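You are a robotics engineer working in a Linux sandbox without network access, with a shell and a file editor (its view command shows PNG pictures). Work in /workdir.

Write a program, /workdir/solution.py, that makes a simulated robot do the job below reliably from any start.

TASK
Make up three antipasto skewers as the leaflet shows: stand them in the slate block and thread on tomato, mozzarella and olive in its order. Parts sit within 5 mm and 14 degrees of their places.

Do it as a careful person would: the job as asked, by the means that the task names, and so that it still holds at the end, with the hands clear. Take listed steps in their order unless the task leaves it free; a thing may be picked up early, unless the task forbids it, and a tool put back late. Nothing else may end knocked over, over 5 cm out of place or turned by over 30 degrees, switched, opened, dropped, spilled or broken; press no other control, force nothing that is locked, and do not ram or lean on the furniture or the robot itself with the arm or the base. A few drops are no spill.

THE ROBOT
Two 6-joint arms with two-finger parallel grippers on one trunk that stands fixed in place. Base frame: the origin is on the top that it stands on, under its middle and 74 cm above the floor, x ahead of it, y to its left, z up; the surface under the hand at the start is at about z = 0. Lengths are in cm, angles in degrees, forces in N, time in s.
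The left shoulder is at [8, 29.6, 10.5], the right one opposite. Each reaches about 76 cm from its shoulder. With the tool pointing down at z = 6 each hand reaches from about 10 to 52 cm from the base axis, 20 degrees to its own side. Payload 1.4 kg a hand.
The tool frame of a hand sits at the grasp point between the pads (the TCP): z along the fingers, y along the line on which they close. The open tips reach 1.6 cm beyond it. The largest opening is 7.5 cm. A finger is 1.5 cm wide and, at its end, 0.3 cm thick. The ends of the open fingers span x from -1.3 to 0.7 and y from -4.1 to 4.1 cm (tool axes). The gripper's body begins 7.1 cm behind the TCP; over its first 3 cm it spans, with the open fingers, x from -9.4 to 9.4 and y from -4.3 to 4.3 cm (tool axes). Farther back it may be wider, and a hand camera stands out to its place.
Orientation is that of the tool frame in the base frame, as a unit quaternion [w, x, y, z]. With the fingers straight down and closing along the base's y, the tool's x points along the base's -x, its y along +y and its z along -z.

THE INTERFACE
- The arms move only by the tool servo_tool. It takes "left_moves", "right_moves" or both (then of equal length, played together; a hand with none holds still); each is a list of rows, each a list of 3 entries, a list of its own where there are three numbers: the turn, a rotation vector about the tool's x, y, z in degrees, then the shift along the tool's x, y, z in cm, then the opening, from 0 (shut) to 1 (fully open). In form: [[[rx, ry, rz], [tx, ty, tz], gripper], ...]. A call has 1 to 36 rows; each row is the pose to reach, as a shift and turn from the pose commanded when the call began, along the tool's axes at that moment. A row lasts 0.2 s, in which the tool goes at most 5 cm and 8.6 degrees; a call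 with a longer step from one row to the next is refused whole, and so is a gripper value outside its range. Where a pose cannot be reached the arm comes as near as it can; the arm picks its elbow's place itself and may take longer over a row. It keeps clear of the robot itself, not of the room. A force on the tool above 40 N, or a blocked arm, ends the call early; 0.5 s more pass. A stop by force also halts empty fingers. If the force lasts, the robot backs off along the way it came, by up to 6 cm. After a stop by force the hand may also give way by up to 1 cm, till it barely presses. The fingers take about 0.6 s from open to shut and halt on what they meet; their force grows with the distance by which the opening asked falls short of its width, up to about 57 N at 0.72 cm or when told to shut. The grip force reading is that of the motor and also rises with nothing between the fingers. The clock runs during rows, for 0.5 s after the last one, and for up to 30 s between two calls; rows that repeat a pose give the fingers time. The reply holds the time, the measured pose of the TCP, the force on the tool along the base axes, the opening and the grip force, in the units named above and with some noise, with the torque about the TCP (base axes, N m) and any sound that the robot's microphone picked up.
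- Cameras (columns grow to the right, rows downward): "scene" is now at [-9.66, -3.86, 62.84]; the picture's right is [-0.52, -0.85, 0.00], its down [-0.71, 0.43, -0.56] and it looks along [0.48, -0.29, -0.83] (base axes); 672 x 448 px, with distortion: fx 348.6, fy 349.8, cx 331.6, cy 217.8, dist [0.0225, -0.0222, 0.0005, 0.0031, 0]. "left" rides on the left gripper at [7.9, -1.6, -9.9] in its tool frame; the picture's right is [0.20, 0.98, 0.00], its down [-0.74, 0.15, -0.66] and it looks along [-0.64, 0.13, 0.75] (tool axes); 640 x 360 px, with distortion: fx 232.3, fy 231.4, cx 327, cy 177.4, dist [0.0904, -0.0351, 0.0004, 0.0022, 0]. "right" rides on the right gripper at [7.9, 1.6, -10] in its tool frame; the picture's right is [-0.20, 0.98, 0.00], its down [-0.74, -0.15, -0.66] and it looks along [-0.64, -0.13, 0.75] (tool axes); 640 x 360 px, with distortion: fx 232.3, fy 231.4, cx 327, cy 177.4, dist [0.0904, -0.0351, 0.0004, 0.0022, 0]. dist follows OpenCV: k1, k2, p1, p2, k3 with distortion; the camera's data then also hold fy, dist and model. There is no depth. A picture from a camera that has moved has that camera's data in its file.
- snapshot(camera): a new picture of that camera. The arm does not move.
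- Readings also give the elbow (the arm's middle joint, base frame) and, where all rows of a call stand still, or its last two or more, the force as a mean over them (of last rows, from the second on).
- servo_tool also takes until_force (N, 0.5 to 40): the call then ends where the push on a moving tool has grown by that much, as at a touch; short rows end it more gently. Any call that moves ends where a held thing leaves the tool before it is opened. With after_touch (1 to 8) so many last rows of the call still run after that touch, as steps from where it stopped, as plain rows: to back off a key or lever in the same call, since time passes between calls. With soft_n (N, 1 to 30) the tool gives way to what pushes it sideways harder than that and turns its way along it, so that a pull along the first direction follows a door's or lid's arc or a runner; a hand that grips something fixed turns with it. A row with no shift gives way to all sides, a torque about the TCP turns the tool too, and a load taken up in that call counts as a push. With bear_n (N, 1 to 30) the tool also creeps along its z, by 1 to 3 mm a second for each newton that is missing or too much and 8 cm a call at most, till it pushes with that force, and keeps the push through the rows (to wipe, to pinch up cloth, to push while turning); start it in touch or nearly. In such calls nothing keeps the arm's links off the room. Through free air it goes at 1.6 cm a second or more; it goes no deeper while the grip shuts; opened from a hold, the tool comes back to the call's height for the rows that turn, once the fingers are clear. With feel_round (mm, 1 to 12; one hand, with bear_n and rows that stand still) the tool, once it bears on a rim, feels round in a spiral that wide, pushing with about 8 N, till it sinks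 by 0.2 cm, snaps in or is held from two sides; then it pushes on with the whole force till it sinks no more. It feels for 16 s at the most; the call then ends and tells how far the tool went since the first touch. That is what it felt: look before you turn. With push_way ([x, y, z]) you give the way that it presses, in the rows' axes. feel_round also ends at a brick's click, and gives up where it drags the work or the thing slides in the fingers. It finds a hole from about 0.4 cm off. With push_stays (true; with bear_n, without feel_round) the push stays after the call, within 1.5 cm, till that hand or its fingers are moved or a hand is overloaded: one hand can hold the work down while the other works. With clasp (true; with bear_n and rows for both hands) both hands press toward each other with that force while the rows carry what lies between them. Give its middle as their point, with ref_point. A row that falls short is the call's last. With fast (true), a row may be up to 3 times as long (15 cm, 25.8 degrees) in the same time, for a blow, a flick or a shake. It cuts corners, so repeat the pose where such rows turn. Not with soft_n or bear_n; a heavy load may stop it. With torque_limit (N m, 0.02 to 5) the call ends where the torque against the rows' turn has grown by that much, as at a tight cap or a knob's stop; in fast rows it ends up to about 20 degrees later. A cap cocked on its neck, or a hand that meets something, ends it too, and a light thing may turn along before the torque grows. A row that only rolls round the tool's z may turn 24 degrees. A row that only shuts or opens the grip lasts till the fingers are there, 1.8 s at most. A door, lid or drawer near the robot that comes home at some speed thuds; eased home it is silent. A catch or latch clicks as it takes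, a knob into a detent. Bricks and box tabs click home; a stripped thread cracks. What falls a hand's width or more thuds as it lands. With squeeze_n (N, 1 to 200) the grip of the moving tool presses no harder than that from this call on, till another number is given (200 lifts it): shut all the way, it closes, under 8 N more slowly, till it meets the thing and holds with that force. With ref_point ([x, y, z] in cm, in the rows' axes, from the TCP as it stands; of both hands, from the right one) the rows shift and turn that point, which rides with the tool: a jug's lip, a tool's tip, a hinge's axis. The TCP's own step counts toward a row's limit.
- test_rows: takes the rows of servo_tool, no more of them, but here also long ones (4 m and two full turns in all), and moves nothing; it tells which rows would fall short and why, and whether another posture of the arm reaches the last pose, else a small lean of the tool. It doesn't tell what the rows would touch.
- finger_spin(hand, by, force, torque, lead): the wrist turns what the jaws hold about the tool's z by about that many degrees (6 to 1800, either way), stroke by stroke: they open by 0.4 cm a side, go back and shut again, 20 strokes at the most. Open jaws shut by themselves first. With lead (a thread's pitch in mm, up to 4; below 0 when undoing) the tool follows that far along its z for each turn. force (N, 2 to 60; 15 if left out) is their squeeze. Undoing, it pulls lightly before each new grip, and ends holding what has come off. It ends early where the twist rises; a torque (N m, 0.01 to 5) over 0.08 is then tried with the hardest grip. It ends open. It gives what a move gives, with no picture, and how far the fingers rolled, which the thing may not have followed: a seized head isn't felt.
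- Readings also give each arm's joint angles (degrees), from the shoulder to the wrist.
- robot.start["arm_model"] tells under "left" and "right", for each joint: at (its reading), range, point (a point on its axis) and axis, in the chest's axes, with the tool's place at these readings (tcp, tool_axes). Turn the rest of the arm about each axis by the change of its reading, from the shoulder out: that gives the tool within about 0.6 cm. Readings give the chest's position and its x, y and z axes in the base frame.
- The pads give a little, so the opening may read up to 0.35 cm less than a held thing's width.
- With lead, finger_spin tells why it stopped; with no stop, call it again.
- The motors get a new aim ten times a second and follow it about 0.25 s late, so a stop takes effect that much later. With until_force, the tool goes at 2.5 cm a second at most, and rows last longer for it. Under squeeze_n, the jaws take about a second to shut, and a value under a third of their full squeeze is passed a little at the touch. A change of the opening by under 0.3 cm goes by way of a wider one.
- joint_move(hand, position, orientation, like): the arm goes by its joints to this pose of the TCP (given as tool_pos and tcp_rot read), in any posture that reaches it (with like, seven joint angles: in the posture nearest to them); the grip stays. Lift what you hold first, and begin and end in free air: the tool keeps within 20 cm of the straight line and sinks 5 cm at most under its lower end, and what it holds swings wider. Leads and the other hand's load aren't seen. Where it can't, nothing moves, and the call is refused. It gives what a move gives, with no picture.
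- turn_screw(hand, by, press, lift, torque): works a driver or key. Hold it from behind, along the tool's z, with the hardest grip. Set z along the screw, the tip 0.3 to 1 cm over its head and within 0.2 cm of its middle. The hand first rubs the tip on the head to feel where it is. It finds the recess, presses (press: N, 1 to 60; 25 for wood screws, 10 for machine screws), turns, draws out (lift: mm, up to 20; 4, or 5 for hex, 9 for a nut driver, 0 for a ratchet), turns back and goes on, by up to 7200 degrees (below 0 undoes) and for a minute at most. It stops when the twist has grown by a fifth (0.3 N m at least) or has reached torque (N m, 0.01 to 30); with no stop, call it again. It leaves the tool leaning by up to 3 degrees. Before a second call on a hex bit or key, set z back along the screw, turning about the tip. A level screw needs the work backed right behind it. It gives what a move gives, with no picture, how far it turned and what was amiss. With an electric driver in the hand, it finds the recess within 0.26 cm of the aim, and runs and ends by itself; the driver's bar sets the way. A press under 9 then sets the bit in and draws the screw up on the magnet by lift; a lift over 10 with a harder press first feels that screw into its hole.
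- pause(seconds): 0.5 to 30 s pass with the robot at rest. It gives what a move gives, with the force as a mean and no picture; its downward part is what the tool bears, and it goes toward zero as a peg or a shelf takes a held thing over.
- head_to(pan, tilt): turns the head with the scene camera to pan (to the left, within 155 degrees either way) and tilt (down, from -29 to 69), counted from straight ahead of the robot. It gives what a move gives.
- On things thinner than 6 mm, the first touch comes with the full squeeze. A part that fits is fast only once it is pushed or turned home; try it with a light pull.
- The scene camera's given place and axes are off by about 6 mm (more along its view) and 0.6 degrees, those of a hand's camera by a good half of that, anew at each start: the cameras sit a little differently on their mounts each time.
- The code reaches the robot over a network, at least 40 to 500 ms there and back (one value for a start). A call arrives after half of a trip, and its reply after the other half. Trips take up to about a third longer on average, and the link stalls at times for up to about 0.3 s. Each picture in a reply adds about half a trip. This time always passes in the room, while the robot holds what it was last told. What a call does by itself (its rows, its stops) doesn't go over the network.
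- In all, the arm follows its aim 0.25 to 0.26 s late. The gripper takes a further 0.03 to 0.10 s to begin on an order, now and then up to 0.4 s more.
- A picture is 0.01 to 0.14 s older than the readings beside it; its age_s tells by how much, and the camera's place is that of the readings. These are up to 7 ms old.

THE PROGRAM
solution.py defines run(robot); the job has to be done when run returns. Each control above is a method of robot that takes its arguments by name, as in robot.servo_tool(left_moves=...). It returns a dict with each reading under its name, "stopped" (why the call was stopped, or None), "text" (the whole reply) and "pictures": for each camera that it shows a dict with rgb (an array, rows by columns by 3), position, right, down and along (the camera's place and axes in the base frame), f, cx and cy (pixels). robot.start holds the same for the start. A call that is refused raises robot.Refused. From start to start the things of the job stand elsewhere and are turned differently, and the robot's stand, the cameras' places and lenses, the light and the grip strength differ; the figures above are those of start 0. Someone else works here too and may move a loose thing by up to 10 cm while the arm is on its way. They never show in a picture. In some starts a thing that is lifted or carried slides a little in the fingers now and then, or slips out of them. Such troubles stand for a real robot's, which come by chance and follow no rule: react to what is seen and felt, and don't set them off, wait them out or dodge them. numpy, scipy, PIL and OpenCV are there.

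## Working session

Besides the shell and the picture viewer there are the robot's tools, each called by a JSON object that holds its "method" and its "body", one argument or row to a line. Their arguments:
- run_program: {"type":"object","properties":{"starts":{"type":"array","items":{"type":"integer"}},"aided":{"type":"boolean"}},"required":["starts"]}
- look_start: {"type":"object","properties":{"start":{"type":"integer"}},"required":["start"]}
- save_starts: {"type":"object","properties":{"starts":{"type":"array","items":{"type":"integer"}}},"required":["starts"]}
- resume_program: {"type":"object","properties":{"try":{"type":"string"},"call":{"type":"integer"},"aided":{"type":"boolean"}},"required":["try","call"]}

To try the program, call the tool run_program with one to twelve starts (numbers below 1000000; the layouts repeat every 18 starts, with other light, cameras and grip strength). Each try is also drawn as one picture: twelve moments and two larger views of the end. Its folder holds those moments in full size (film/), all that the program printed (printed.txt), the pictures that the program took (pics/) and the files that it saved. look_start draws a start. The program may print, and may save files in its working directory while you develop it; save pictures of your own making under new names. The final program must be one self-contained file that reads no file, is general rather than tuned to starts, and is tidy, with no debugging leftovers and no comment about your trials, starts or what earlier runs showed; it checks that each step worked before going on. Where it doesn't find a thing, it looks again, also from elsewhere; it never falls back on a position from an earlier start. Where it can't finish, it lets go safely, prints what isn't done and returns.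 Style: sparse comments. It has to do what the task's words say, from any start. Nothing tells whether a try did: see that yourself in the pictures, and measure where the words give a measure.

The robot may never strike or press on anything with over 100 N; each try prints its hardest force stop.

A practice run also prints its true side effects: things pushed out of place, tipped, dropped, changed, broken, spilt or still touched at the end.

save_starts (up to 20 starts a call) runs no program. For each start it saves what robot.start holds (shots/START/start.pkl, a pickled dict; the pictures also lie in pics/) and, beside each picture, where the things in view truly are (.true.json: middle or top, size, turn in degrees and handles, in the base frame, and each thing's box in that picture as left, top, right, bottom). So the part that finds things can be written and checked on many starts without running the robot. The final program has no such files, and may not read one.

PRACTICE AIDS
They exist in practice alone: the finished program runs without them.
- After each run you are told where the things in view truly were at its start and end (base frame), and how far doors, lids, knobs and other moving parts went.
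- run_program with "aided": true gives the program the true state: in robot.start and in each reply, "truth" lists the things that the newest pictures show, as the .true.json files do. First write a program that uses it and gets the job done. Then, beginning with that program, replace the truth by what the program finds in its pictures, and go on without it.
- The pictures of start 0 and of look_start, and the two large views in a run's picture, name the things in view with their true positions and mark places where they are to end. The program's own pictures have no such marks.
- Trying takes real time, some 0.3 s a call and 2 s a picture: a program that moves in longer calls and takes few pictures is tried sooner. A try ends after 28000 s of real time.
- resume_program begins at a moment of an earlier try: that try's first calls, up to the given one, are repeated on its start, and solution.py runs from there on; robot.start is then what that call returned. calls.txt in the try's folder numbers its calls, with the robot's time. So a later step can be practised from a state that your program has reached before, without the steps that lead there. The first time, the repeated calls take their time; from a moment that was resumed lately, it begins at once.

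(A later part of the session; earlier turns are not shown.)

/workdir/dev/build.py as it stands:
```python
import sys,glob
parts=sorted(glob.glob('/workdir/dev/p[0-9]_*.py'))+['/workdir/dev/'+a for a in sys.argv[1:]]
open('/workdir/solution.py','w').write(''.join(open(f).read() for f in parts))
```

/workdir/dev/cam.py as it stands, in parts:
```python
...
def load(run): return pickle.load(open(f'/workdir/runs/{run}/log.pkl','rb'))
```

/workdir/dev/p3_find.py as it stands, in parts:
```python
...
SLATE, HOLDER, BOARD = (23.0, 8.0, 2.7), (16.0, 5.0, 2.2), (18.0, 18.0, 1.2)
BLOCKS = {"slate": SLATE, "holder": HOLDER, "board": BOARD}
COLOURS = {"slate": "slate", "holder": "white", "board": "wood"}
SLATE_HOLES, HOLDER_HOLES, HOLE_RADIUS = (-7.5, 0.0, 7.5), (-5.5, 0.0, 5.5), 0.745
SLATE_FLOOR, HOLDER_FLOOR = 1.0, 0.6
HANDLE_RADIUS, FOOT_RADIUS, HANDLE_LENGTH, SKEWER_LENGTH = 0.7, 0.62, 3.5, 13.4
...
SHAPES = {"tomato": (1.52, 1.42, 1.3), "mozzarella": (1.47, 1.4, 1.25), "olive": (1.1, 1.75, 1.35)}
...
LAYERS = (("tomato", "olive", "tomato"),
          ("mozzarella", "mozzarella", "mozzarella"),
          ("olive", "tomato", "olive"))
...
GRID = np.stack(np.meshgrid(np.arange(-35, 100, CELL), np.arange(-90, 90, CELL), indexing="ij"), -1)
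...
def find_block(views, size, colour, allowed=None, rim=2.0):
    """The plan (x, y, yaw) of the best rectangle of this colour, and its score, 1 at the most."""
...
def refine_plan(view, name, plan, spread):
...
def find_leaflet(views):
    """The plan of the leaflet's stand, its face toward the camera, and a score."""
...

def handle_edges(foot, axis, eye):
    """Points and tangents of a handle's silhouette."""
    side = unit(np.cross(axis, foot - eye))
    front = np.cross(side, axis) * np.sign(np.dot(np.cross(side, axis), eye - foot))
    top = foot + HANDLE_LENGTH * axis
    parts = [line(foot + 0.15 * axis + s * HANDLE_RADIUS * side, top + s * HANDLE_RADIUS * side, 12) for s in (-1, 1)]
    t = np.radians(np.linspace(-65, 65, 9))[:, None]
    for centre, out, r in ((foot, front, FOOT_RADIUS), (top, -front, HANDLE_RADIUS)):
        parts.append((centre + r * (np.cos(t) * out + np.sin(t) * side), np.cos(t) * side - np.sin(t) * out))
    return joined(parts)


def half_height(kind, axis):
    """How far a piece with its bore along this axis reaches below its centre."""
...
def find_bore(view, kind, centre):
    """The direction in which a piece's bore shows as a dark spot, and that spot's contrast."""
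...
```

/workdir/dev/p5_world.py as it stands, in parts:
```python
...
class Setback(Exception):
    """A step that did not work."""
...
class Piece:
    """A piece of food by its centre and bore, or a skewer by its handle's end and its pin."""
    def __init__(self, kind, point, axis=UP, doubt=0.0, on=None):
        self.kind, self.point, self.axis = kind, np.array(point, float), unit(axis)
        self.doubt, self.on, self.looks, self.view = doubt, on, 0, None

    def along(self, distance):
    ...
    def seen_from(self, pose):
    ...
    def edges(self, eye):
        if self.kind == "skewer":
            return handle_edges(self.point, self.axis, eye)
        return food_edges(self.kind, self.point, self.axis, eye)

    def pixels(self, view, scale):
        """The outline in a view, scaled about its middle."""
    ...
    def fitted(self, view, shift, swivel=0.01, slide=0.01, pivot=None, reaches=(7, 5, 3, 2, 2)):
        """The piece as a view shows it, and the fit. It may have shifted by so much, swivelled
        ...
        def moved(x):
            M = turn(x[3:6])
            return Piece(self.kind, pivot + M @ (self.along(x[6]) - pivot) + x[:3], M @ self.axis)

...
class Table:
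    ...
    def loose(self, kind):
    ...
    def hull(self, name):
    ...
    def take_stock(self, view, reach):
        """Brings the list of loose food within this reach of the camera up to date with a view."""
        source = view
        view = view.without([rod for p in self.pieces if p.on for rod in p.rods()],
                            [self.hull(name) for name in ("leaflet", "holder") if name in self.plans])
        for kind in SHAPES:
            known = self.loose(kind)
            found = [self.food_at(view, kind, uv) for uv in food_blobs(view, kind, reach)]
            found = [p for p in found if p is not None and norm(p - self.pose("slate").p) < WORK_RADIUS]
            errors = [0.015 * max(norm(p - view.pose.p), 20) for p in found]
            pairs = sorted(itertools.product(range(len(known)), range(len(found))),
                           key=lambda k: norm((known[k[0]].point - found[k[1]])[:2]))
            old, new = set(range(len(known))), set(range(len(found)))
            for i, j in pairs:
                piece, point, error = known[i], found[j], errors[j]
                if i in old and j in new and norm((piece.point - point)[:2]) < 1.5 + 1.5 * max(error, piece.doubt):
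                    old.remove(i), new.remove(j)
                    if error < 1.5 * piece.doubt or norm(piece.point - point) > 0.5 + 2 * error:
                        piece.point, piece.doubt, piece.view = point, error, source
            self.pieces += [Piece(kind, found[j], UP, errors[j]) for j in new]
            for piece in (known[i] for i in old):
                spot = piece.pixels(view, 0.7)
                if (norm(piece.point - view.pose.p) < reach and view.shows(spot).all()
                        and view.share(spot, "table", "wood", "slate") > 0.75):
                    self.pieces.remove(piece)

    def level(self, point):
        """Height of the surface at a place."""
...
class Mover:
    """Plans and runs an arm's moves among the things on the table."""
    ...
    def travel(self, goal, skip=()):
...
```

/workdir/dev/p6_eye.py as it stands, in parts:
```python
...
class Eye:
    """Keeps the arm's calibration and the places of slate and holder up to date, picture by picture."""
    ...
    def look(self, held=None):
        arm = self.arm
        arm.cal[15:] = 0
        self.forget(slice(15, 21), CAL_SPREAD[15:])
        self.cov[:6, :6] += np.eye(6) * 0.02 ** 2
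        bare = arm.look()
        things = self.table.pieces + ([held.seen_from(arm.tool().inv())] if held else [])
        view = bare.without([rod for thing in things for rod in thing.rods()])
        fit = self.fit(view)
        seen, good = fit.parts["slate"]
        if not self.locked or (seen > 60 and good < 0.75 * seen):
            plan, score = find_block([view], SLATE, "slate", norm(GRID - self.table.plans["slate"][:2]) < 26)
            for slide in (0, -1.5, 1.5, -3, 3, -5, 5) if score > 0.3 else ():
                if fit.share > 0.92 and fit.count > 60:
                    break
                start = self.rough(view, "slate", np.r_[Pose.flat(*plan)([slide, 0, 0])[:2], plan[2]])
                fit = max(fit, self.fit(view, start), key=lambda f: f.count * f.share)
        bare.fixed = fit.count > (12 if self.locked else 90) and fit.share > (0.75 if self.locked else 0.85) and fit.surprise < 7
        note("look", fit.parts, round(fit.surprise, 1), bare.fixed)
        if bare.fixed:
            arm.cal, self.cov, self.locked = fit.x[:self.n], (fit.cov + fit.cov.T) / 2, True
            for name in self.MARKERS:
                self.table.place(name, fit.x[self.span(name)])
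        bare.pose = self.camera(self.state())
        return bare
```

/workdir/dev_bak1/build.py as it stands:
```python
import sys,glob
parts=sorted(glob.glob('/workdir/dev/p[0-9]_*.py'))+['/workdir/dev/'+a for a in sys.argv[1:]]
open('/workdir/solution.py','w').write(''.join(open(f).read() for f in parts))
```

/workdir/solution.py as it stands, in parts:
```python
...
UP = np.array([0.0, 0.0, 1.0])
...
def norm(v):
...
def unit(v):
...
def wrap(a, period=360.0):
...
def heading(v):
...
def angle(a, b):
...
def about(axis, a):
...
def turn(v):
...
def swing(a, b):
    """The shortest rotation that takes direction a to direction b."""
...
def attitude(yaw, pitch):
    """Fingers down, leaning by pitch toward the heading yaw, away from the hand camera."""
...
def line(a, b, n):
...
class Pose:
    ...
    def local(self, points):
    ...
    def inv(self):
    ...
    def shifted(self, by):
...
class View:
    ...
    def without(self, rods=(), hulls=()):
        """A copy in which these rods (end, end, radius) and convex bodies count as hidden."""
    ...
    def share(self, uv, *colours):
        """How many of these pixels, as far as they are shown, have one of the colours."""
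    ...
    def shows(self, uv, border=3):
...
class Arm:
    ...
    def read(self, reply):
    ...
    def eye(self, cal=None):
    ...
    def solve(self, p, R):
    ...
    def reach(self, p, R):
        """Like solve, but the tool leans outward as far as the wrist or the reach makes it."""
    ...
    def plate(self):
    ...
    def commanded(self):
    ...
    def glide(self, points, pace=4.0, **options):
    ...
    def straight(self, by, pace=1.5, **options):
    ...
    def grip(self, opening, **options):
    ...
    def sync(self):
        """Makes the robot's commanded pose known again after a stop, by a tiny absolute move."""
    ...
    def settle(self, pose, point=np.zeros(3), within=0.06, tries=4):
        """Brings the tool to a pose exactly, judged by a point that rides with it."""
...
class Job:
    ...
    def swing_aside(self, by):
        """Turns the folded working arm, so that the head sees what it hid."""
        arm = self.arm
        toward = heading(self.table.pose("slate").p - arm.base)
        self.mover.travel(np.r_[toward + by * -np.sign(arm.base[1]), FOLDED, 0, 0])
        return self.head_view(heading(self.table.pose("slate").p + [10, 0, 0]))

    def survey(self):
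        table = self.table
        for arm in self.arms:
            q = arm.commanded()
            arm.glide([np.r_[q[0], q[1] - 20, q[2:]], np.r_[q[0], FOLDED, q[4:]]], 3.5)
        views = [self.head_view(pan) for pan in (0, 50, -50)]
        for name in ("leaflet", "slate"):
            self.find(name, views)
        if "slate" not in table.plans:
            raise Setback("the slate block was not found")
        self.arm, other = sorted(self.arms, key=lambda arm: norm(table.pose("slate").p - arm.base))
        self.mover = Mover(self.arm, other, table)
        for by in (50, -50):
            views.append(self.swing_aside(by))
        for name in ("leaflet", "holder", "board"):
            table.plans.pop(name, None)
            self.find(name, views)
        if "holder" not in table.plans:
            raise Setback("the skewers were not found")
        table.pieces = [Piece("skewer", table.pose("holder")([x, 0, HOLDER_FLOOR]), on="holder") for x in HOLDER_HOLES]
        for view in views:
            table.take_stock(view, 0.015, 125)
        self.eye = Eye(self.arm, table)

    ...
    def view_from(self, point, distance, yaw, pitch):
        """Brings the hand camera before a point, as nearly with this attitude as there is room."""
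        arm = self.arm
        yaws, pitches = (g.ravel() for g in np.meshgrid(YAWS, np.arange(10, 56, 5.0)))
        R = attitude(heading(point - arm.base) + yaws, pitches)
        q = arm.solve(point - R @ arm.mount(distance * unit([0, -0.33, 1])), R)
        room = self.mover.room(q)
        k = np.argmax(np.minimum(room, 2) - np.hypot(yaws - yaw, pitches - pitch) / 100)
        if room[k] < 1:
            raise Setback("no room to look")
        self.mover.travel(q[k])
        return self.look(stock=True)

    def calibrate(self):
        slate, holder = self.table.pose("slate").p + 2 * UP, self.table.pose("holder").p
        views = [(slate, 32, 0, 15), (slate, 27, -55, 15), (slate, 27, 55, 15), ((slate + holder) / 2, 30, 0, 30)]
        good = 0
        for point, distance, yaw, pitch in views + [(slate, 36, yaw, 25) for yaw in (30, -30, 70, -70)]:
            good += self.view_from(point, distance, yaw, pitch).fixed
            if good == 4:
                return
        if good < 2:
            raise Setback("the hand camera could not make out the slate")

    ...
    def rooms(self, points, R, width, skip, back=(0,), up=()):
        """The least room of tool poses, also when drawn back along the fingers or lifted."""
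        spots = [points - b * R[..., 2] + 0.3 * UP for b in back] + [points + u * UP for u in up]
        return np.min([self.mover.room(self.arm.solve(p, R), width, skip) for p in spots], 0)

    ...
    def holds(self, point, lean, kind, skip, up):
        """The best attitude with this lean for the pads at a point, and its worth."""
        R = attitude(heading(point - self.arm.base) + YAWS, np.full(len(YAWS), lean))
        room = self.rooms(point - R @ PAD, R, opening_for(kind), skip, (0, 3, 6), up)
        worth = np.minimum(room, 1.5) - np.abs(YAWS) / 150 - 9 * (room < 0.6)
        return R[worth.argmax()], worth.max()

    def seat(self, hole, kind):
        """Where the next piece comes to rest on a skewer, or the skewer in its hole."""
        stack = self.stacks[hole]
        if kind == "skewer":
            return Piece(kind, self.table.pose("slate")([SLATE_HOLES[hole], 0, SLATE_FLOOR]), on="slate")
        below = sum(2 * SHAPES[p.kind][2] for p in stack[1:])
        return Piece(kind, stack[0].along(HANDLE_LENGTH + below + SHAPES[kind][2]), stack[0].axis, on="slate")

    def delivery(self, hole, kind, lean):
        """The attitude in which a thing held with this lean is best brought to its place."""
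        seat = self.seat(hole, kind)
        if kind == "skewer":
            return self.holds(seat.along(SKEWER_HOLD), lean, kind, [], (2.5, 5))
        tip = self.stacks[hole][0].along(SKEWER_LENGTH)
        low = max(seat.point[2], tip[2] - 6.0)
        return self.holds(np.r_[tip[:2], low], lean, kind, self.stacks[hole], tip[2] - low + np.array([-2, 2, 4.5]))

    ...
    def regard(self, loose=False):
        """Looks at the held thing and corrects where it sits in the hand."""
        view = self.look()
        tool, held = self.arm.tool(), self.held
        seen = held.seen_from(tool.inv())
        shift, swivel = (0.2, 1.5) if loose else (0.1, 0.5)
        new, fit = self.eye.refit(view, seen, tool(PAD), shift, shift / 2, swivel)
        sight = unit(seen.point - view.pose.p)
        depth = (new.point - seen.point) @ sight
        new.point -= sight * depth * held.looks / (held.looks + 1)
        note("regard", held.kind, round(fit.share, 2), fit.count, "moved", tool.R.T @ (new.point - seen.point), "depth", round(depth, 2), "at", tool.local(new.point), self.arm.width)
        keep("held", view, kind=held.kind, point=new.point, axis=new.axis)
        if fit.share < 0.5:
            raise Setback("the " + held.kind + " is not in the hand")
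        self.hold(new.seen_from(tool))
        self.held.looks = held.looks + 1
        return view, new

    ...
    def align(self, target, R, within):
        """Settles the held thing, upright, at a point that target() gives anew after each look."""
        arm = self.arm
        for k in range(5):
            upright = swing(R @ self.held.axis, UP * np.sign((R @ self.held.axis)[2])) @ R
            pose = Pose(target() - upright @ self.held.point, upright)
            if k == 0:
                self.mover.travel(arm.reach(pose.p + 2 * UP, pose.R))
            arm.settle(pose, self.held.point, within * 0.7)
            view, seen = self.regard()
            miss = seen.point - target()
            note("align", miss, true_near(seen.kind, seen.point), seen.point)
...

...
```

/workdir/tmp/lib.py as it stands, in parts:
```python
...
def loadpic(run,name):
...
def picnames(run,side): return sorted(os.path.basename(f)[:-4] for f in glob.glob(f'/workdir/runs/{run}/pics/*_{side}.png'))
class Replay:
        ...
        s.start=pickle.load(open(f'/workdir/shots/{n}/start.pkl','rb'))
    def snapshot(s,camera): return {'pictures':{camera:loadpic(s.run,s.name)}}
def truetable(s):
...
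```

```bash
cd /workdir; df -h . | tail -1; python3 - <<'E'
def sub(f,a,b,n=1):
    s=open(f).read(); assert s.count(a)>=1,(f,a); open(f,'w').write(s.replace(a,b,n))
f='dev/p3_find.py'
sub(f,'''def handle_edges(foot, axis, eye):
    """Points and tangents of a handle's silhouette."""''','''def handle_edges(foot, axis, eye, sunk=0.0):
    """Points and tangents of a handle's silhouette, but for the part sunk in a hole."""''')
sub(f,'''    parts = [line(foot + 0.15 * axis + s * HANDLE_RADIUS * side, top + s * HANDLE_RADIUS * side, 12) for s in (-1, 1)]
    t = np.radians(np.linspace(-65, 65, 9))[:, None]
    for centre, out, r in ((foot, front, FOOT_RADIUS), (top, -front, HANDLE_RADIUS)):
''','''    parts = [line(foot + (sunk + 0.15) * axis + out, top + out, 12) for out in np.outer([-1, 1], HANDLE_RADIUS * side)]
    t = np.radians(np.linspace(-65, 65, 9))[:, None]
    for centre, out, r in [(top, -front, HANDLE_RADIUS)] + [(foot, front, FOOT_RADIUS)] * (sunk == 0):
''')
f='dev/p5_world.py'
sub(f,'self.doubt, self.on, self.looks, self.view = doubt, on, 0, None','self.doubt, self.on = doubt, on\n        self.view, self.looks, self.failures = None, 0, 0')
sub(f,'return handle_edges(self.point, self.axis, eye)','return handle_edges(self.point, self.axis, eye, SLATE[2] - SLATE_FLOOR if self.on else 0.0)')
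sub(f,'return Piece(self.kind, pivot + M @ (self.along(x[6]) - pivot) + x[:3], M @ self.axis)','return Piece(self.kind, pivot + M @ (self.along(x[6]) - pivot) + x[:3], M @ self.axis, on=self.on)')
f='dev/p6_eye.py'
sub(f,'''        note("look", fit.parts, round(fit.surprise, 1), bare.fixed)
''','''        bare.lost = [name for name, (seen, good) in fit.parts.items() if seen >= 20 and good < 0.45 * seen]
        note("    look", list(fit.parts.values()), round(fit.surprise, 1), bare.fixed, bare.lost)
''')
E
cat > dev/p7_job.py <<'E'


# ---------------------------------------------------------------- the job

FOLDED = np.array([-32.0, 92.0, 80.0])
YAWS = np.arange(-100, 101, 10.0)
PITCHES = np.arange(-45, 56, 5.0)
# Where a thing is to sit in the tool frame, and how far up a skewer is held.
PAD = np.array([-0.1, 0.0, 0.85])
SKEWER_HOLD = 8.6
HOPELESS = -5.0


def opening_for(kind):
    return 3.0 if kind == "skewer" else 2 * SHAPES[kind][0] + 1.7


def lean_of(axis):
    """The pitch at which the tool holds this axis of its own frame upright."""
    return wrap(np.degrees(np.arctan2(-axis[..., 0], -axis[..., 2])), 180)


def grid(*values):
    return (g.ravel() for g in np.meshgrid(*values))


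class Job:
    def __init__(self, robot):
        self.robot = robot
        self.arms = [Arm(robot, side) for side in ("left", "right")]
        self.table = Table()
        self.arm = self.mover = self.eye = self.held = None
        self.stacks = [[] for _ in SLATE_HOLES]
        self.head_error = np.zeros(3)
        self.cleared = []

    # ---- looking

    def head_view(self, pan):
        self.robot.head_to(pan=float(pan), tilt=54)
        view = View(self.robot.snapshot(camera="scene")["pictures"]["scene"])
        view.pose = view.pose.shifted(self.head_error)
        post = [(np.zeros(3), 3 * UP, 6.5), (np.zeros(3), np.array([-9.0, 0, 40]), 3.0)]
        return view.without([rod for arm in self.arms for rod in arm.rods()] + post,
                            [arm.plate() for arm in self.arms])

    def find(self, name, views):
        table = self.table
        views = [v.without(hulls=[table.hull("leaflet")] if "leaflet" in table.plans else []) for v in views]
        if name == "leaflet":
            plan, score = find_leaflet(views)
        else:
            near = norm(GRID - table.plans["slate"][:2]) < 42 if name != "slate" else norm(GRID) < 70
            plan, score = find_block(views, BLOCKS[name], COLOURS[name], near)
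        fit = max((refine_plan(view, name, plan, 1.5) for view in views), key=lambda f: f.count * f.share)
        note("find", name, plan, round(score, 2), fit.x, round(fit.share, 2), fit.count)
        if score > 0.45 and fit.share > 0.45:
            table.plans[name] = fit.x

    def swing_aside(self, by):
        """Turns the folded working arm, so that the head sees what it hid."""
        arm = self.arm
        toward = heading(self.table.pose("slate").p - arm.base)
        self.mover.travel(np.r_[toward + by * -np.sign(arm.base[1]), FOLDED, 0, 0])
        return self.head_view(heading(self.table.pose("slate").p + [10, 0, 0]))

    def survey(self):
        table = self.table
        for arm in self.arms:
            q = arm.commanded()
            arm.glide([np.r_[q[0], q[1] - 20, q[2:]], np.r_[q[0], FOLDED, q[4:]]], 3.5)
        views = [self.head_view(pan) for pan in (0, 50, -50)]
        for name in ("leaflet", "slate"):
            self.find(name, views)
        if "slate" not in table.plans:
            raise Setback("the slate block was not found")
        self.arm, other = sorted(self.arms, key=lambda arm: norm(table.pose("slate").p - arm.base))
        self.mover = Mover(self.arm, other, table)
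        for by in (50, -50):
            views.append(self.swing_aside(by))
        for name in ("leaflet", "holder", "board"):
            table.plans.pop(name, None)
            self.find(name, views)
        if "holder" not in table.plans:
            raise Setback("the skewers were not found")
        table.pieces = [Piece("skewer", table.pose("holder")([x, 0, HOLDER_FLOOR]), on="holder") for x in HOLDER_HOLES]
        for view in views:
            table.take_stock(view, 125)
        self.eye = Eye(self.arm, table)

    def look(self, stock=False):
        view = self.eye.look(self.held)
        if stock:
            table = self.table
            clear = view.without([rod for p in table.pieces for rod in p.rods()])
            for name in set(table.plans) - set(Eye.MARKERS):
                fit = refine_plan(clear, name, table.plans[name], 0.5)
                if fit.count > 25 and fit.share > 0.7:
                    table.plans[name] = fit.x
            table.take_stock(view.without(self.in_hand().rods()) if self.held else view, 45)
            audit(table)
        return view

    def view_from(self, point, distance, yaw, pitch, stock=True):
        """Brings the hand camera before a point, as nearly with this attitude as there is room."""
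        arm = self.arm
        yaws, pitches = grid(YAWS, np.arange(10, 56, 5.0))
        R = attitude(heading(point - arm.base) + yaws, pitches)
        q = arm.solve(point - R @ arm.mount(distance * unit([0, -0.33, 1])), R)
        room = self.mover.room(q)
        k = np.argmax(np.minimum(room, 2) - np.hypot(yaws - yaw, pitches - pitch) / 100)
        if room[k] < 1:
            raise Setback("no room to look")
        self.mover.travel(q[k])
        return self.look(stock)

    def calibrate(self):
        table = self.table
        slate, holder = table.pose("slate").p, table.pose("holder").p
        views = [(slate, 34, 0, 15), (slate, 29, -55, 15), (slate, 29, 55, 15), ((slate + holder) / 2, 31, 0, 30)]
        good = 0
        for view in views + [(slate, 38, yaw, 25) for yaw in (30, -30, 70, -70)]:
            good += good < 4 and self.view_from(*view, stock=False).fixed
        if good < 2:
            raise Setback("the hand camera could not make out the slate")
        self.head_error = table.pose("slate").p - slate
        for name in set(table.plans) - set(Eye.MARKERS):
            table.plans[name] += self.head_error
        for piece in table.pieces:
            piece.point += self.head_error * (piece.on is None)
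        audit(table)

    def examine(self, piece):
        """Looks at a piece from above, and from other sides till its bore shows."""
        for yaw, pitch in ((0, 12), (75, 25), (-75, 25), (40, 35), (-40, 35)):
            view = self.view_from(piece.point, 21, yaw, pitch)
            if piece not in self.table.pieces:
                raise Setback(f"the {piece.kind} is no longer where it was")
            axis, dark = find_bore(view, piece.kind, piece.point)
            note("examine", piece.kind, piece.view is view, piece.point, axis, round(dark, 2), true_near(piece.kind, piece.point))
            keep("examine", view, kind=piece.kind, point=piece.point, axis=axis)
            if piece.view is view and dark > 0.25:
                piece.axis = UP if axis[2] > 0.7 else unit(axis * [1, 1, 0])
                return
        raise Setback(f"the bore of the {piece.kind} could not be seen")

    def is_there(self, view, piece, within):
        """Whether the view shows a piece at its place."""
        new, fit = piece.fitted(view, 0.15, reaches=(5, 3, 2, 2))
        coloured = piece.kind == "skewer" or view.share(piece.pixels(view, 0.5), piece.kind) > 0.5
        note("there", piece.kind, fit.count, round(fit.share, 2), coloured, new.point - piece.point, true_near(piece.kind, piece.point))
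        keep("there", view, kind=piece.kind, point=new.point, axis=new.axis, on=piece.on)
        return coloured and fit.count >= 8 and fit.share > 0.5 and norm(new.point - piece.point) < within

    # ---- planning grasps

    def rooms(self, points, R, width, skip, back=(0,), up=()):
        """The least room of tool poses, also when drawn back along the fingers or lifted."""
        spots = [points - b * R[..., 2] + 0.3 * UP for b in back] + [points + u * UP for u in up]
        return np.min([self.mover.room(self.arm.solve(p, R), width, skip) for p in spots], 0)

    def grasp_point(self, piece):
        return piece.along(SKEWER_HOLD if piece.kind == "skewer" else 0.0)

    def grasp_room(self, piece, R):
        lift = (2.5, 5.5) if piece.kind == "skewer" else (2.5,)
        return self.rooms(self.grasp_point(piece) - R @ PAD, R, opening_for(piece.kind), [piece], (0, 1.5, 3.5, 7), lift)

    def grasps(self, piece):
        """Tool attitudes for a piece, with their room, lean and worth."""
        out = heading(piece.point - self.arm.base)
        upright = abs(piece.axis[2]) > 0.7
        yaws, pitches = grid(YAWS if upright else wrap(heading(piece.axis) - out + np.array([0.0, 180])), PITCHES)
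        R = attitude(out + yaws, pitches)
        room = self.grasp_room(piece, R)
        return R, room, lean_of(np.swapaxes(R, 1, 2) @ piece.axis), np.minimum(room, 1.2) - np.abs(yaws) / 250

    def holds(self, point, lean, kind, skip, up):
        """The best attitude with this lean for the pads at a point, and its worth."""
        R = attitude(heading(point - self.arm.base) + YAWS, np.full(len(YAWS), lean))
        room = self.rooms(point - R @ PAD, R, opening_for(kind), skip, (0, 3, 6), up)
        worth = np.minimum(room, 1.5) - np.abs(YAWS) / 150 - 9 * (room < 0.6)
        return R[worth.argmax()], worth.max()

    def seat(self, hole, kind):
        """Where the next piece comes to rest on a skewer, or the skewer in its hole."""
        stack = self.stacks[hole]
        if kind == "skewer":
            return Piece(kind, self.table.pose("slate")([SLATE_HOLES[hole], 0, SLATE_FLOOR]), on="slate")
        below = sum(2 * SHAPES[p.kind][2] for p in stack[1:])
        return Piece(kind, stack[0].along(HANDLE_LENGTH + below + SHAPES[kind][2]), on="slate")

    def release_height(self, hole, kind):
        """As low as a piece can be taken before the pin comes near the palm."""
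        return max(self.seat(hole, kind).point[2] + 0.3, SLATE_FLOOR + SKEWER_LENGTH - 6.0)

    def delivery(self, hole, kind, lean):
        """The attitude in which a thing held with this lean is best brought to its place."""
        if kind == "skewer":
            return self.holds(self.seat(hole, kind).along(SKEWER_HOLD), lean, kind, [], (2.5, 5))
        tip, low = self.stacks[hole][0].along(SKEWER_LENGTH), self.release_height(hole, kind)
        return self.holds(np.r_[tip[:2], low], lean, kind, self.stacks[hole], tip[2] - low + np.array([-2, 2, 4.5]))

    def best_grasp(self, piece, hole):
        """The best attitude to take a piece straight to its place, and its worth."""
        R, room, lean, worth = self.grasps(piece)
        worth -= np.abs(lean - 18) / 50
        worth[(room < 0.5) | (lean < 4) | (lean > 41)] = -9
        for step in set(np.round(lean[worth > HOPELESS] / 5)):
            worth[np.round(lean / 5) == step] += min(self.delivery(hole, piece.kind, 5 * step)[1], 1.0)
        k = worth.argmax()
        note("  grasp", piece.kind, piece.point, "room", room[k].round(2), "lean", lean[k].round(), "yaw", wrap(heading(R[k][:, 1]) - 90 - heading(piece.point - self.arm.base)).round(), worth[k].round(2))
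        return R[k], worth[k]

    def any_grasp(self, piece):
        """The best attitude to move a piece, if possible one in which it can be stood up."""
        R, room, lean, worth = self.grasps(piece)
        worth += np.where((lean > -56) & (lean < 61), 2 - np.abs(lean - 10) / 60, 0) - 9 * (room < 0.3)
        note("  any grasp", room[worth.argmax()], lean[worth.argmax()], worth.max())
        if worth.max() < HOPELESS:
            raise Setback(f"there is no room to grasp the {piece.kind}")
        return R[worth.argmax()]

    def parking(self):
        """A free spot and a tool pose to set the held food down, standing if the hand can turn it so."""
        arm, table, held = self.arm, self.table, self.held
        spots = list(self.cleared)
        if "board" in table.plans:
            spots += list(table.pose("board")([[x, y, BOARD[2]] for x in (-6, 0, 6) for y in (-6, 0, 6)]))
        yaws, pitches = grid(YAWS[::2], PITCHES)
        tilt = np.degrees(np.arccos(np.abs(attitude(yaws, pitches) @ held.axis)[:, 2]))
        yaws, pitches, tilt = (v[(tilt < 17) | (tilt > 84)] for v in (yaws, pitches, tilt))
        best = HOPELESS, None, None
        self.hold(None)
        for spot in spots:
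            R = attitude(heading(spot - arm.base) + yaws, pitches)
            places = spot + np.outer(half_height(held.kind, R @ held.axis), UP) - R @ held.point
            room = self.rooms(places, R, opening_for(held.kind), [], (0, 3, 7), (3,))
            free = min(norm(p.point - spot) for p in table.pieces)
            worth = (np.minimum(room, 1.2) - 9 * (room < 0.4) - 9 * (free < 4.5) + min(free, 8) / 10
                     + np.where(tilt < 17, 3 - tilt / 12, 0) - np.abs(yaws) / 250 - abs(norm(spot - arm.base) - 33) / 40)
            if len(worth) and worth.max() > best[0]:
                best = worth.max(), spot, Pose(places[worth.argmax()], R[worth.argmax()])
        self.hold(held)
        if best[1] is None:
            raise Setback(f"there is no room to put the {held.kind} down")
        note("parking", best[0], best[1], best[2].R @ held.axis)
        return best[2]

    # ---- handling

    def hold(self, piece):
        self.held = piece
        rods = piece.rods() if piece else []
        self.arm.load = np.array([[*p, r] for a, b, r in rods
                                  for p in np.linspace(a, b, 1 + int(norm(b - a)))]).reshape(-1, 4)

    def in_hand(self):
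        return self.held.seen_from(self.arm.tool().inv())

    def feel(self):
        """Checks by the fingers' opening that the thing is still held."""
        kind = self.held.kind
        if self.arm.width < (0.07 if kind == "skewer" else SHAPES[kind][0]):
            self.hold(None)
            raise Setback(f"the {kind} is not in the hand")

    def regard(self, loose=False):
        """Looks at the held thing and corrects where it sits in the hand."""
        self.feel()
        view = self.look()
        tool, seen, kind = self.arm.tool(), self.in_hand(), self.held.kind
        shift, swivel = (0.2, 1.5) if loose else (0.1, 0.5)
        new, fit = seen.fitted(view, shift, swivel, shift / 2, tool(PAD))
        sight = unit(seen.point - view.pose.p)
        depth = (new.point - seen.point) @ sight
        new.point -= sight * depth * self.held.looks / (self.held.looks + 1)
        looks = self.held.looks + 1
        if fit.share < 0.7:
            for other, trial in self.slid(view, seen):
                if trial.count * trial.share > 1.3 * fit.count * fit.share:
                    new, fit, looks = other, trial, 0
                    note("SLID", tool.local(new.point), new.axis @ tool.R, fit.share, fit.count)
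        bore = ""
        if kind != "skewer":
            axis, dark = find_bore(view, kind, new.point)
            bore = (round(dark, 2), round(lean_of(axis @ tool.R) - lean_of(new.axis @ tool.R), 1), round(np.degrees(axis @ tool.R[:, 1]), 1))
            if dark > 0.25 and angle(axis, new.axis * np.sign(axis @ new.axis)) > 9:
                new.axis = axis
        note("  regard", kind, round(fit.share, 2), fit.count, "moved", tool.R.T @ (new.point - seen.point), "depth", round(depth, 2), "at", tool.local(new.point), self.arm.width, "bore", bore)
        keep("held", view, kind=kind, point=new.point, axis=new.axis, tool=(tool.p, tool.R))
        if fit.share < 0.4:
            raise Setback(f"the {kind} cannot be made out in the hand")
        self.hold(new.seen_from(tool))
        self.held.looks = looks
        return view

    def slid(self, view, seen):
        """Fits of the held thing from other places between the pads."""
        tool = self.arm.tool()
        if seen.kind == "skewer":
            starts = [Piece(seen.kind, tool(PAD) + M @ (seen.along(s) - tool(PAD)), M @ seen.axis)
                      for s in np.arange(-4, 2.1, 0.8) for M in (turn(a * tool.R[:, 1]) for a in range(-16, 17, 4))]
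        else:
            starts = [Piece(seen.kind, tool(PAD + [x, 0, z]), seen.axis) for x, z in zip(*grid(*[np.arange(-1, 1.1, 0.5)] * 2))]
        return [start.fitted(view, 0.2, 1.5, 0.3, tool(PAD)) for start in starts]

    def pick(self, piece, R):
        arm, kind = self.arm, piece.kind
        piece.failures += 1
        arm.opening = opening_for(kind)
        self.mover.travel(arm.solve(self.grasp_point(piece) - R @ PAD - 7 * R[:, 2], R))
        for back in (2.5, 0):
            view = self.look(stock=True)
            if kind != "skewer":
                note("hover", piece.view is view, piece.point, true_near(kind, piece.point))
                keep("hover", view, kind=kind, point=piece.point, axis=piece.axis)
            if back and not (self.is_there(view, piece, 0.6) if kind == "skewer" else piece.view is view):
                raise Setback(f"the {kind} is no longer where it was")
            if self.grasp_room(piece, R[None])[0] < 0:
                raise Setback(f"something is in the way of the {kind}")
            goal = self.grasp_point(piece) - R @ PAD - back * R[:, 2]
            stopped = arm.straight(goal - arm.tool().p) if back else arm.settle(Pose(goal, R), within=0.12, tries=3)
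            if stopped:
                raise Setback(f"the hand was stopped before the {kind}: {stopped}")
        arm.grip(0, squeeze_n=200 if kind == "skewer" else 10)
        self.hold(piece.seen_from(arm.tool()))
        self.feel()
        self.table.pieces.remove(piece)
        if kind != "skewer":
            self.cleared.append(np.r_[piece.point[:2], self.table.level(piece.point)])
        arm.straight((5.5 if kind == "skewer" else 4) * UP, 0.8)
        self.regard(loose=True)

    def align(self, hole, target, within):
        """Settles the held thing, upright, at a point that target() gives anew after each look."""
        arm = self.arm
        R, worth = self.delivery(hole, self.held.kind, lean_of(self.held.axis))
        if worth < HOPELESS:
            raise Setback(f"the {self.held.kind} sits badly in the hand")
        for k in range(7):
            axis = R @ self.held.axis
            upright = swing(axis, UP * np.sign(axis[2])) @ R
            pose = Pose(target() - upright @ self.held.point, upright)
            if norm(pose(self.held.point) - self.in_hand().point) > 2.5 or angle(upright[:, 2], arm.tool().R[:, 2]) > 6:
                self.mover.travel(arm.reach(pose.p + 2 * UP, pose.R))
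            arm.settle(pose, self.held.point, within * 0.7)
            view = self.regard()
            if "slate" in view.lost:
                raise Setback("the slate is no longer where it was")
            miss = self.in_hand().point - target()
            note("align", miss, true_offset(self.held.kind, self.in_hand(), target(), view))
            if norm(miss[:2]) < within + 0.015 * k and abs(miss[2]) < 0.4:
                return view
        raise Setback(f"the {self.held.kind} could not be lined up")

    def let_go(self, piece):
        arm = self.arm
        arm.sync()
        arm.grip(opening_for(piece.kind))
        self.hold(None)
        self.table.pieces.append(piece)
        arm.straight(-7 * arm.tool().R[:, 2])

    def put_down(self):
        arm = self.arm
        pose = self.parking()
        self.mover.travel(arm.solve(pose.p + 4 * UP, pose.R))
        self.look(stock=True)
        self.regard()
        arm.settle(pose.shifted(0.9 * UP), within=0.3, tries=1)
        arm.straight(-1.1 * UP, 0.3, until_force=5)
        self.feel()
        piece = self.in_hand()
        piece.axis, piece.doubt = UP if abs(piece.axis[2]) > 0.7 else unit(piece.axis * [1, 1, 0]), 1.0
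        self.let_go(piece)

    def stand(self, hole):
        arm = self.arm
        for _ in range(8):
            view = self.align(hole, lambda: self.seat(hole, "skewer").along(SLATE[2] - SLATE_FLOOR + 0.55), 0.05)
            stopped = arm.straight(-2.5 * UP, 0.3, until_force=7)
            self.feel()
            view = self.look()
            seen = self.in_hand()
            note("down", stopped, seen.point - self.seat(hole, "skewer").point)
            if seen.point[2] < SLATE[2] - 0.8:
                return self.seat(hole, "skewer")
            self.touched(view, SLATE[2])
        raise Setback("the skewer would not go into its hole")

    def touched(self, view, height):
        """Corrects the held thing's distance from the camera by a touch at a known height, and backs off."""
        seen, looks = self.in_hand(), self.held.looks
        sight = unit(seen.point - view.pose.p)
        seen.point += sight * np.clip(0.7 * (height - seen.point[2]) / sight[2], -0.35, 0.35)
        note("touched", height, self.in_hand().point[2], seen.point - self.in_hand().point)
        self.hold(seen.seen_from(self.arm.tool()))
        self.held.looks = looks + 10
        self.arm.sync()
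        self.arm.straight(1.5 * UP, 0.8)

    def thread(self, hole):
        arm, kind, skewer = self.arm, self.held.kind, self.stacks[hole][0]
        touch = skewer.along(SKEWER_LENGTH)[2] + SHAPES[kind][2]
        for _ in range(8):
            self.align(hole, lambda: np.r_[skewer.point[:2], touch + 0.7], 0.08)
            stopped = arm.straight(-2.8 * UP, 0.3, until_force=6)
            view = self.regard()
            note("onto", stopped, self.in_hand().point[2] - touch, arm.force, true_near(kind, self.in_hand().point))
            if self.in_hand().point[2] < touch - 1.3:
                arm.sync()
                stopped = arm.straight((self.release_height(hole, kind) - self.in_hand().point[2]) * UP, 0.5, until_force=6)
                note("lowered", stopped, self.in_hand().point[2], arm.force)
                return self.seat(hole, kind)
            self.touched(view, touch)
        raise Setback(f"the {kind} would not go onto the pin")

    def fetch(self, kind, hole):
        """Takes up the handiest piece of a kind, after moving it if it lies badly."""
        for _ in range(4):
            pieces = self.table.loose(kind)
            if not pieces:
                raise Setback(f"no {kind} was found")
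            piece = max(pieces, key=lambda p: max(self.best_grasp(p, hole)[1], -1) - 2 * p.failures)
            if kind != "skewer":
                piece.failures += 0.5
                self.examine(piece)
            R, worth = self.best_grasp(piece, hole)
            if worth > HOPELESS:
                return self.pick(piece, R)
            self.pick(piece, self.any_grasp(piece))
            self.put_down()
        raise Setback(f"the {kind} could not be taken well")

    def regroup(self):
        """After a setback: lifts the hand clear and looks the table over again."""
        arm = self.arm
        arm.sync()
        if self.held and arm.width < (0.07 if self.held.kind == "skewer" else SHAPES[self.held.kind][0]):
            self.hold(None)
        if not self.held:
            arm.grip(max(arm.width, 3.5))
        arm.straight(np.clip(22 - arm.tool().p[2], 1, 12) * UP)
        if not self.held:
            for by in (50, -50):
                self.table.take_stock(self.swing_aside(by), 125)
            audit(self.table)

    def place(self, kind, hole):
        for _ in range(6):
            try:
                if self.held is None:
                    self.fetch(kind, hole)
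                seat = self.stand(hole) if kind == "skewer" else self.thread(hole)
                self.let_go(seat)
                self.stacks[hole].append(seat)
                note("PLACED", kind, hole, self.is_there(self.look(), seat, 0.6))
                return
            except Setback as why:
                note("SETBACK", why)
                self.regroup()
        raise Setback(f"the {kind} could not be put in place")

    def run(self):
        self.survey()
        self.calibrate()
        for layer in (("skewer",) * 3, *LAYERS):
            for hole, kind in enumerate(layer):
                self.place(kind, hole)
        self.swing_aside(0)
        note("DONE")
E
cat > dev/xbase.py <<'E'


import pickle, traceback, time
np.set_printoptions(precision=2, suppress=True, linewidth=200, legacy="1.25")
OUT = open("out.txt", "w"); KEEP = []; TRUTHS = []
def note(*a):
    print(SPY.n, *a, file=OUT, flush=True)
def keep(tag, view, **k):
    KEEP.append(dict(tag=tag, n=SPY.n, shot=SPY.shots, pose=(view.pose.p, view.pose.R), truth=SPY.truth, **{a: copy.deepcopy(b) for a, b in k.items()}))
class Spy:
    shots = 0
    def __init__(s, r):
        s.r, s.start, s.Refused, s.n, s.truth, s.last = r, r.start, r.Refused, 0, r.start.get("truth"), None
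    def __getattr__(s, name):
        def call(**k):
            s.n += 1; s.shots += name == 'snapshot'
            res = getattr(s.r, name)(**k)
            s.truth = res.get("truth") or s.truth
            if name != "snapshot": s.last = res
            else: TRUTHS.append((s.n, s.truth))
            if res.get("stopped") and "as was asked" not in res["stopped"]: note("   CALL", name, "stopped:", res["stopped"])
            if "sound" in res.get("text", "") or "heard" in res.get("text", ""): note("   SOUND", [l for l in res["text"].split("\n") if "sound" in l or "heard" in l])
            return res
        return call
def true_things(name=None):
    t = SPY.truth or []; t = t["things"] if isinstance(t, dict) else t
    return [x for x in t if name is None or name in x["name"]]
def true_near(name, p):
    L = [t for t in true_things(name) if "tub" not in t["name"] and "jar" not in t["name"]]
    if not L: return None
    t = min(L, key=lambda t: norm(np.array(t["centre"]) - p))
    return np.array(t["centre"]), t["tilt"]
def true_offset(kind, seen, target, view):
    if kind == "skewer" or not true_things("skewer") or not true_near(kind, seen.point): return ""
    f, tilt = true_near(kind, seen.point); s, _ = true_near("skewer", np.r_[target[:2], 7.7])
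    F = about(2, heading(seen.point - view.pose.p)); d = f - s - 6.7 * UP; mine = seen.point - np.r_[target[:2], 14.4]
    return "TRUE off", (d @ F), "err", (mine - d) @ F, tilt
def audit(table):
    if not SPY.truth: return
    out = []
    for name in table.plans:
        t = true_things(name)
        if t: out.append((name, table.plans[name][:2] - t[0]["centre"][:2], round(wrap(table.plans[name][2] - t[0]["yaw"], 90), 1)))
    bad = [(p.kind, p.point, p.point - true_near(p.kind, p.point)[0]) for p in table.pieces if not p.on and p.kind != "skewer" and true_near(p.kind, p.point) and norm(p.point - true_near(p.kind, p.point)[0]) > 1.2]
    note("      audit", *["%s %s %s" % o for o in out], [len(table.loose(k)) for k in SHAPES])
def run(robot):
    global SPY
    SPY = Spy(robot)
    t0 = time.process_time()
    try:
        Job(SPY).run()
    except Exception:
        note(traceback.format_exc())
    note("cpu", time.process_time() - t0, "pictures", SPY.shots)
    pickle.dump(KEEP, open("keep.pkl", "wb")); pickle.dump(TRUTHS, open("truths.pkl", "wb"))
E
python3 dev/build.py xbase.py && python3 -m pyflakes solution.py 2>/dev/null | head; python3 -c "import ast;ast.parse(open('/workdir/solution.py').read())"
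cat > tmp/u2.py <<'E'
from lib import *
K=pickle.load(open('runs/013_start0/keep.pkl','rb')); run='013_start0'
names=[n for n in sorted(picnames(run,'right')+picnames(run,'left')+picnames(run,'scene')) if n[:3]!='000']
table=truetable(0)
for k in K:
    if k['kind']=='skewer': continue
    v=View(loadpic(run,names[k['shot']-1])); v.pose=Pose(*k['pose'])
    t=time.time(); ax,d=find_bore(v,k['kind'],k['point']); t1=time.time()
    print(k['tag'],k['kind'],k['point'],ax,round(d,2),round(t1-t,3))
    if k['tag']=='hover':
        table.pieces=[]; table.take_stock(v,45); print([(p.kind,p.point) for p in table.pieces],time.time()-t1)
E
PYTHONPATH=$PYTHONPATH:tmp python3 tmp/u2.py
```

```text
/dev/vda        252G  1.8G   80G   3% /
hover tomato [25.65  5.8   1.55] [-0.02 -0.1   1.  ] 1.0 0.017
[('tomato', array([25.72,  5.93,  1.27])), ('mozzarella', array([33.6 , -2.62,  1.39]))] 0.06805157661437988
hover tomato [25.79  5.66  1.64] [-0.06 -0.09  0.99] 0.87 0.017
[('tomato', array([25.83,  5.72,  1.42])), ('mozzarella', array([35.22, -2.72,  0.72]))] 0.06355977058410645
held tomato [25.53  4.99  4.22] [-0.05 -0.    1.  ] 0.69 0.017
held tomato [ 41.92 -32.59  16.28] [-0.   -0.08  1.  ] 0.74 0.017
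held tomato [ 41.89 -32.54  16.4 ] [ 0.02 -0.09  1.  ] 0.73 0.017
held tomato [ 41.95 -32.51  13.39] [ 0.   -0.09  1.  ] 0.73 0.017
held tomato [ 42.07 -32.51   8.67] [0.08 0.07 0.99] 0.49 0.017
done tomato [ 41.81 -32.53   5.8 ] [0.13 0.   0.99] 0.9 0.017
hover olive [ 10.24 -15.43   1.33] [-0.09 -0.13  0.99] 1.1 0.017
[('tomato', array([10.64, -0.28,  1.34])), ('mozzarella', array([  5.14, -13.58,   1.42])), ('olive', array([ 20.08, -22.98,   1.27])), ('olive', array([ 10.  , -15.64,   1.38])), ('olive', array([ 32.58, -12.12,   1.21]))] 0.32825374603271484
hover olive [ 11.11 -14.67   0.42] [-0.23 -0.2   0.95] 0.98 0.017
[('tomato', array([10.31, -0.93,  1.28])), ('mozzarella', array([  5.04, -13.92,   1.41])), ('olive', array([ 20.11, -23.06,   1.36])), ('olive', array([  9.88, -15.86,   1.42]))] 0.15027880668640137
held olive [ 10.98 -15.49   2.43] [-0.82 -0.47 -0.31] 1.35 0.017
held olive [ 36.58 -27.01  16.45] [-0.47  0.11  0.88] 1.3 0.017
```

```bash
cd /workdir; python3 - <<'E'
def sub(f,a,b,n=1):
    s=open(f).read(); assert s.count(a)>=1,(f,a); open(f,'w').write(s.replace(a,b,n))
f='dev/p5_world.py'
sub(f,"errors = [0.015 * max(norm(p - view.pose.p), 20) for p in found]","errors = [0.012 * d @ d / max(d[2], 1) if norm(d) > 23 else 0.25 for d in (view.pose.p - p for p in found)]")
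sub(f,'''                    old.remove(i), new.remove(j)
                    if error < 1.5 * piece.doubt or norm(piece.point - point) > 0.5 + 2 * error:
                        piece.point, piece.doubt, piece.view = point, error, source
''','''                    old.remove(i), new.remove(j)
                    piece.view = source
                    if error < 1.3 * piece.doubt or norm(piece.point - point) > 0.5 + 2 * error:
                        piece.point, piece.doubt = point, error
''')
E
python3 dev/build.py xbase.py
```

```text
(no output)
```

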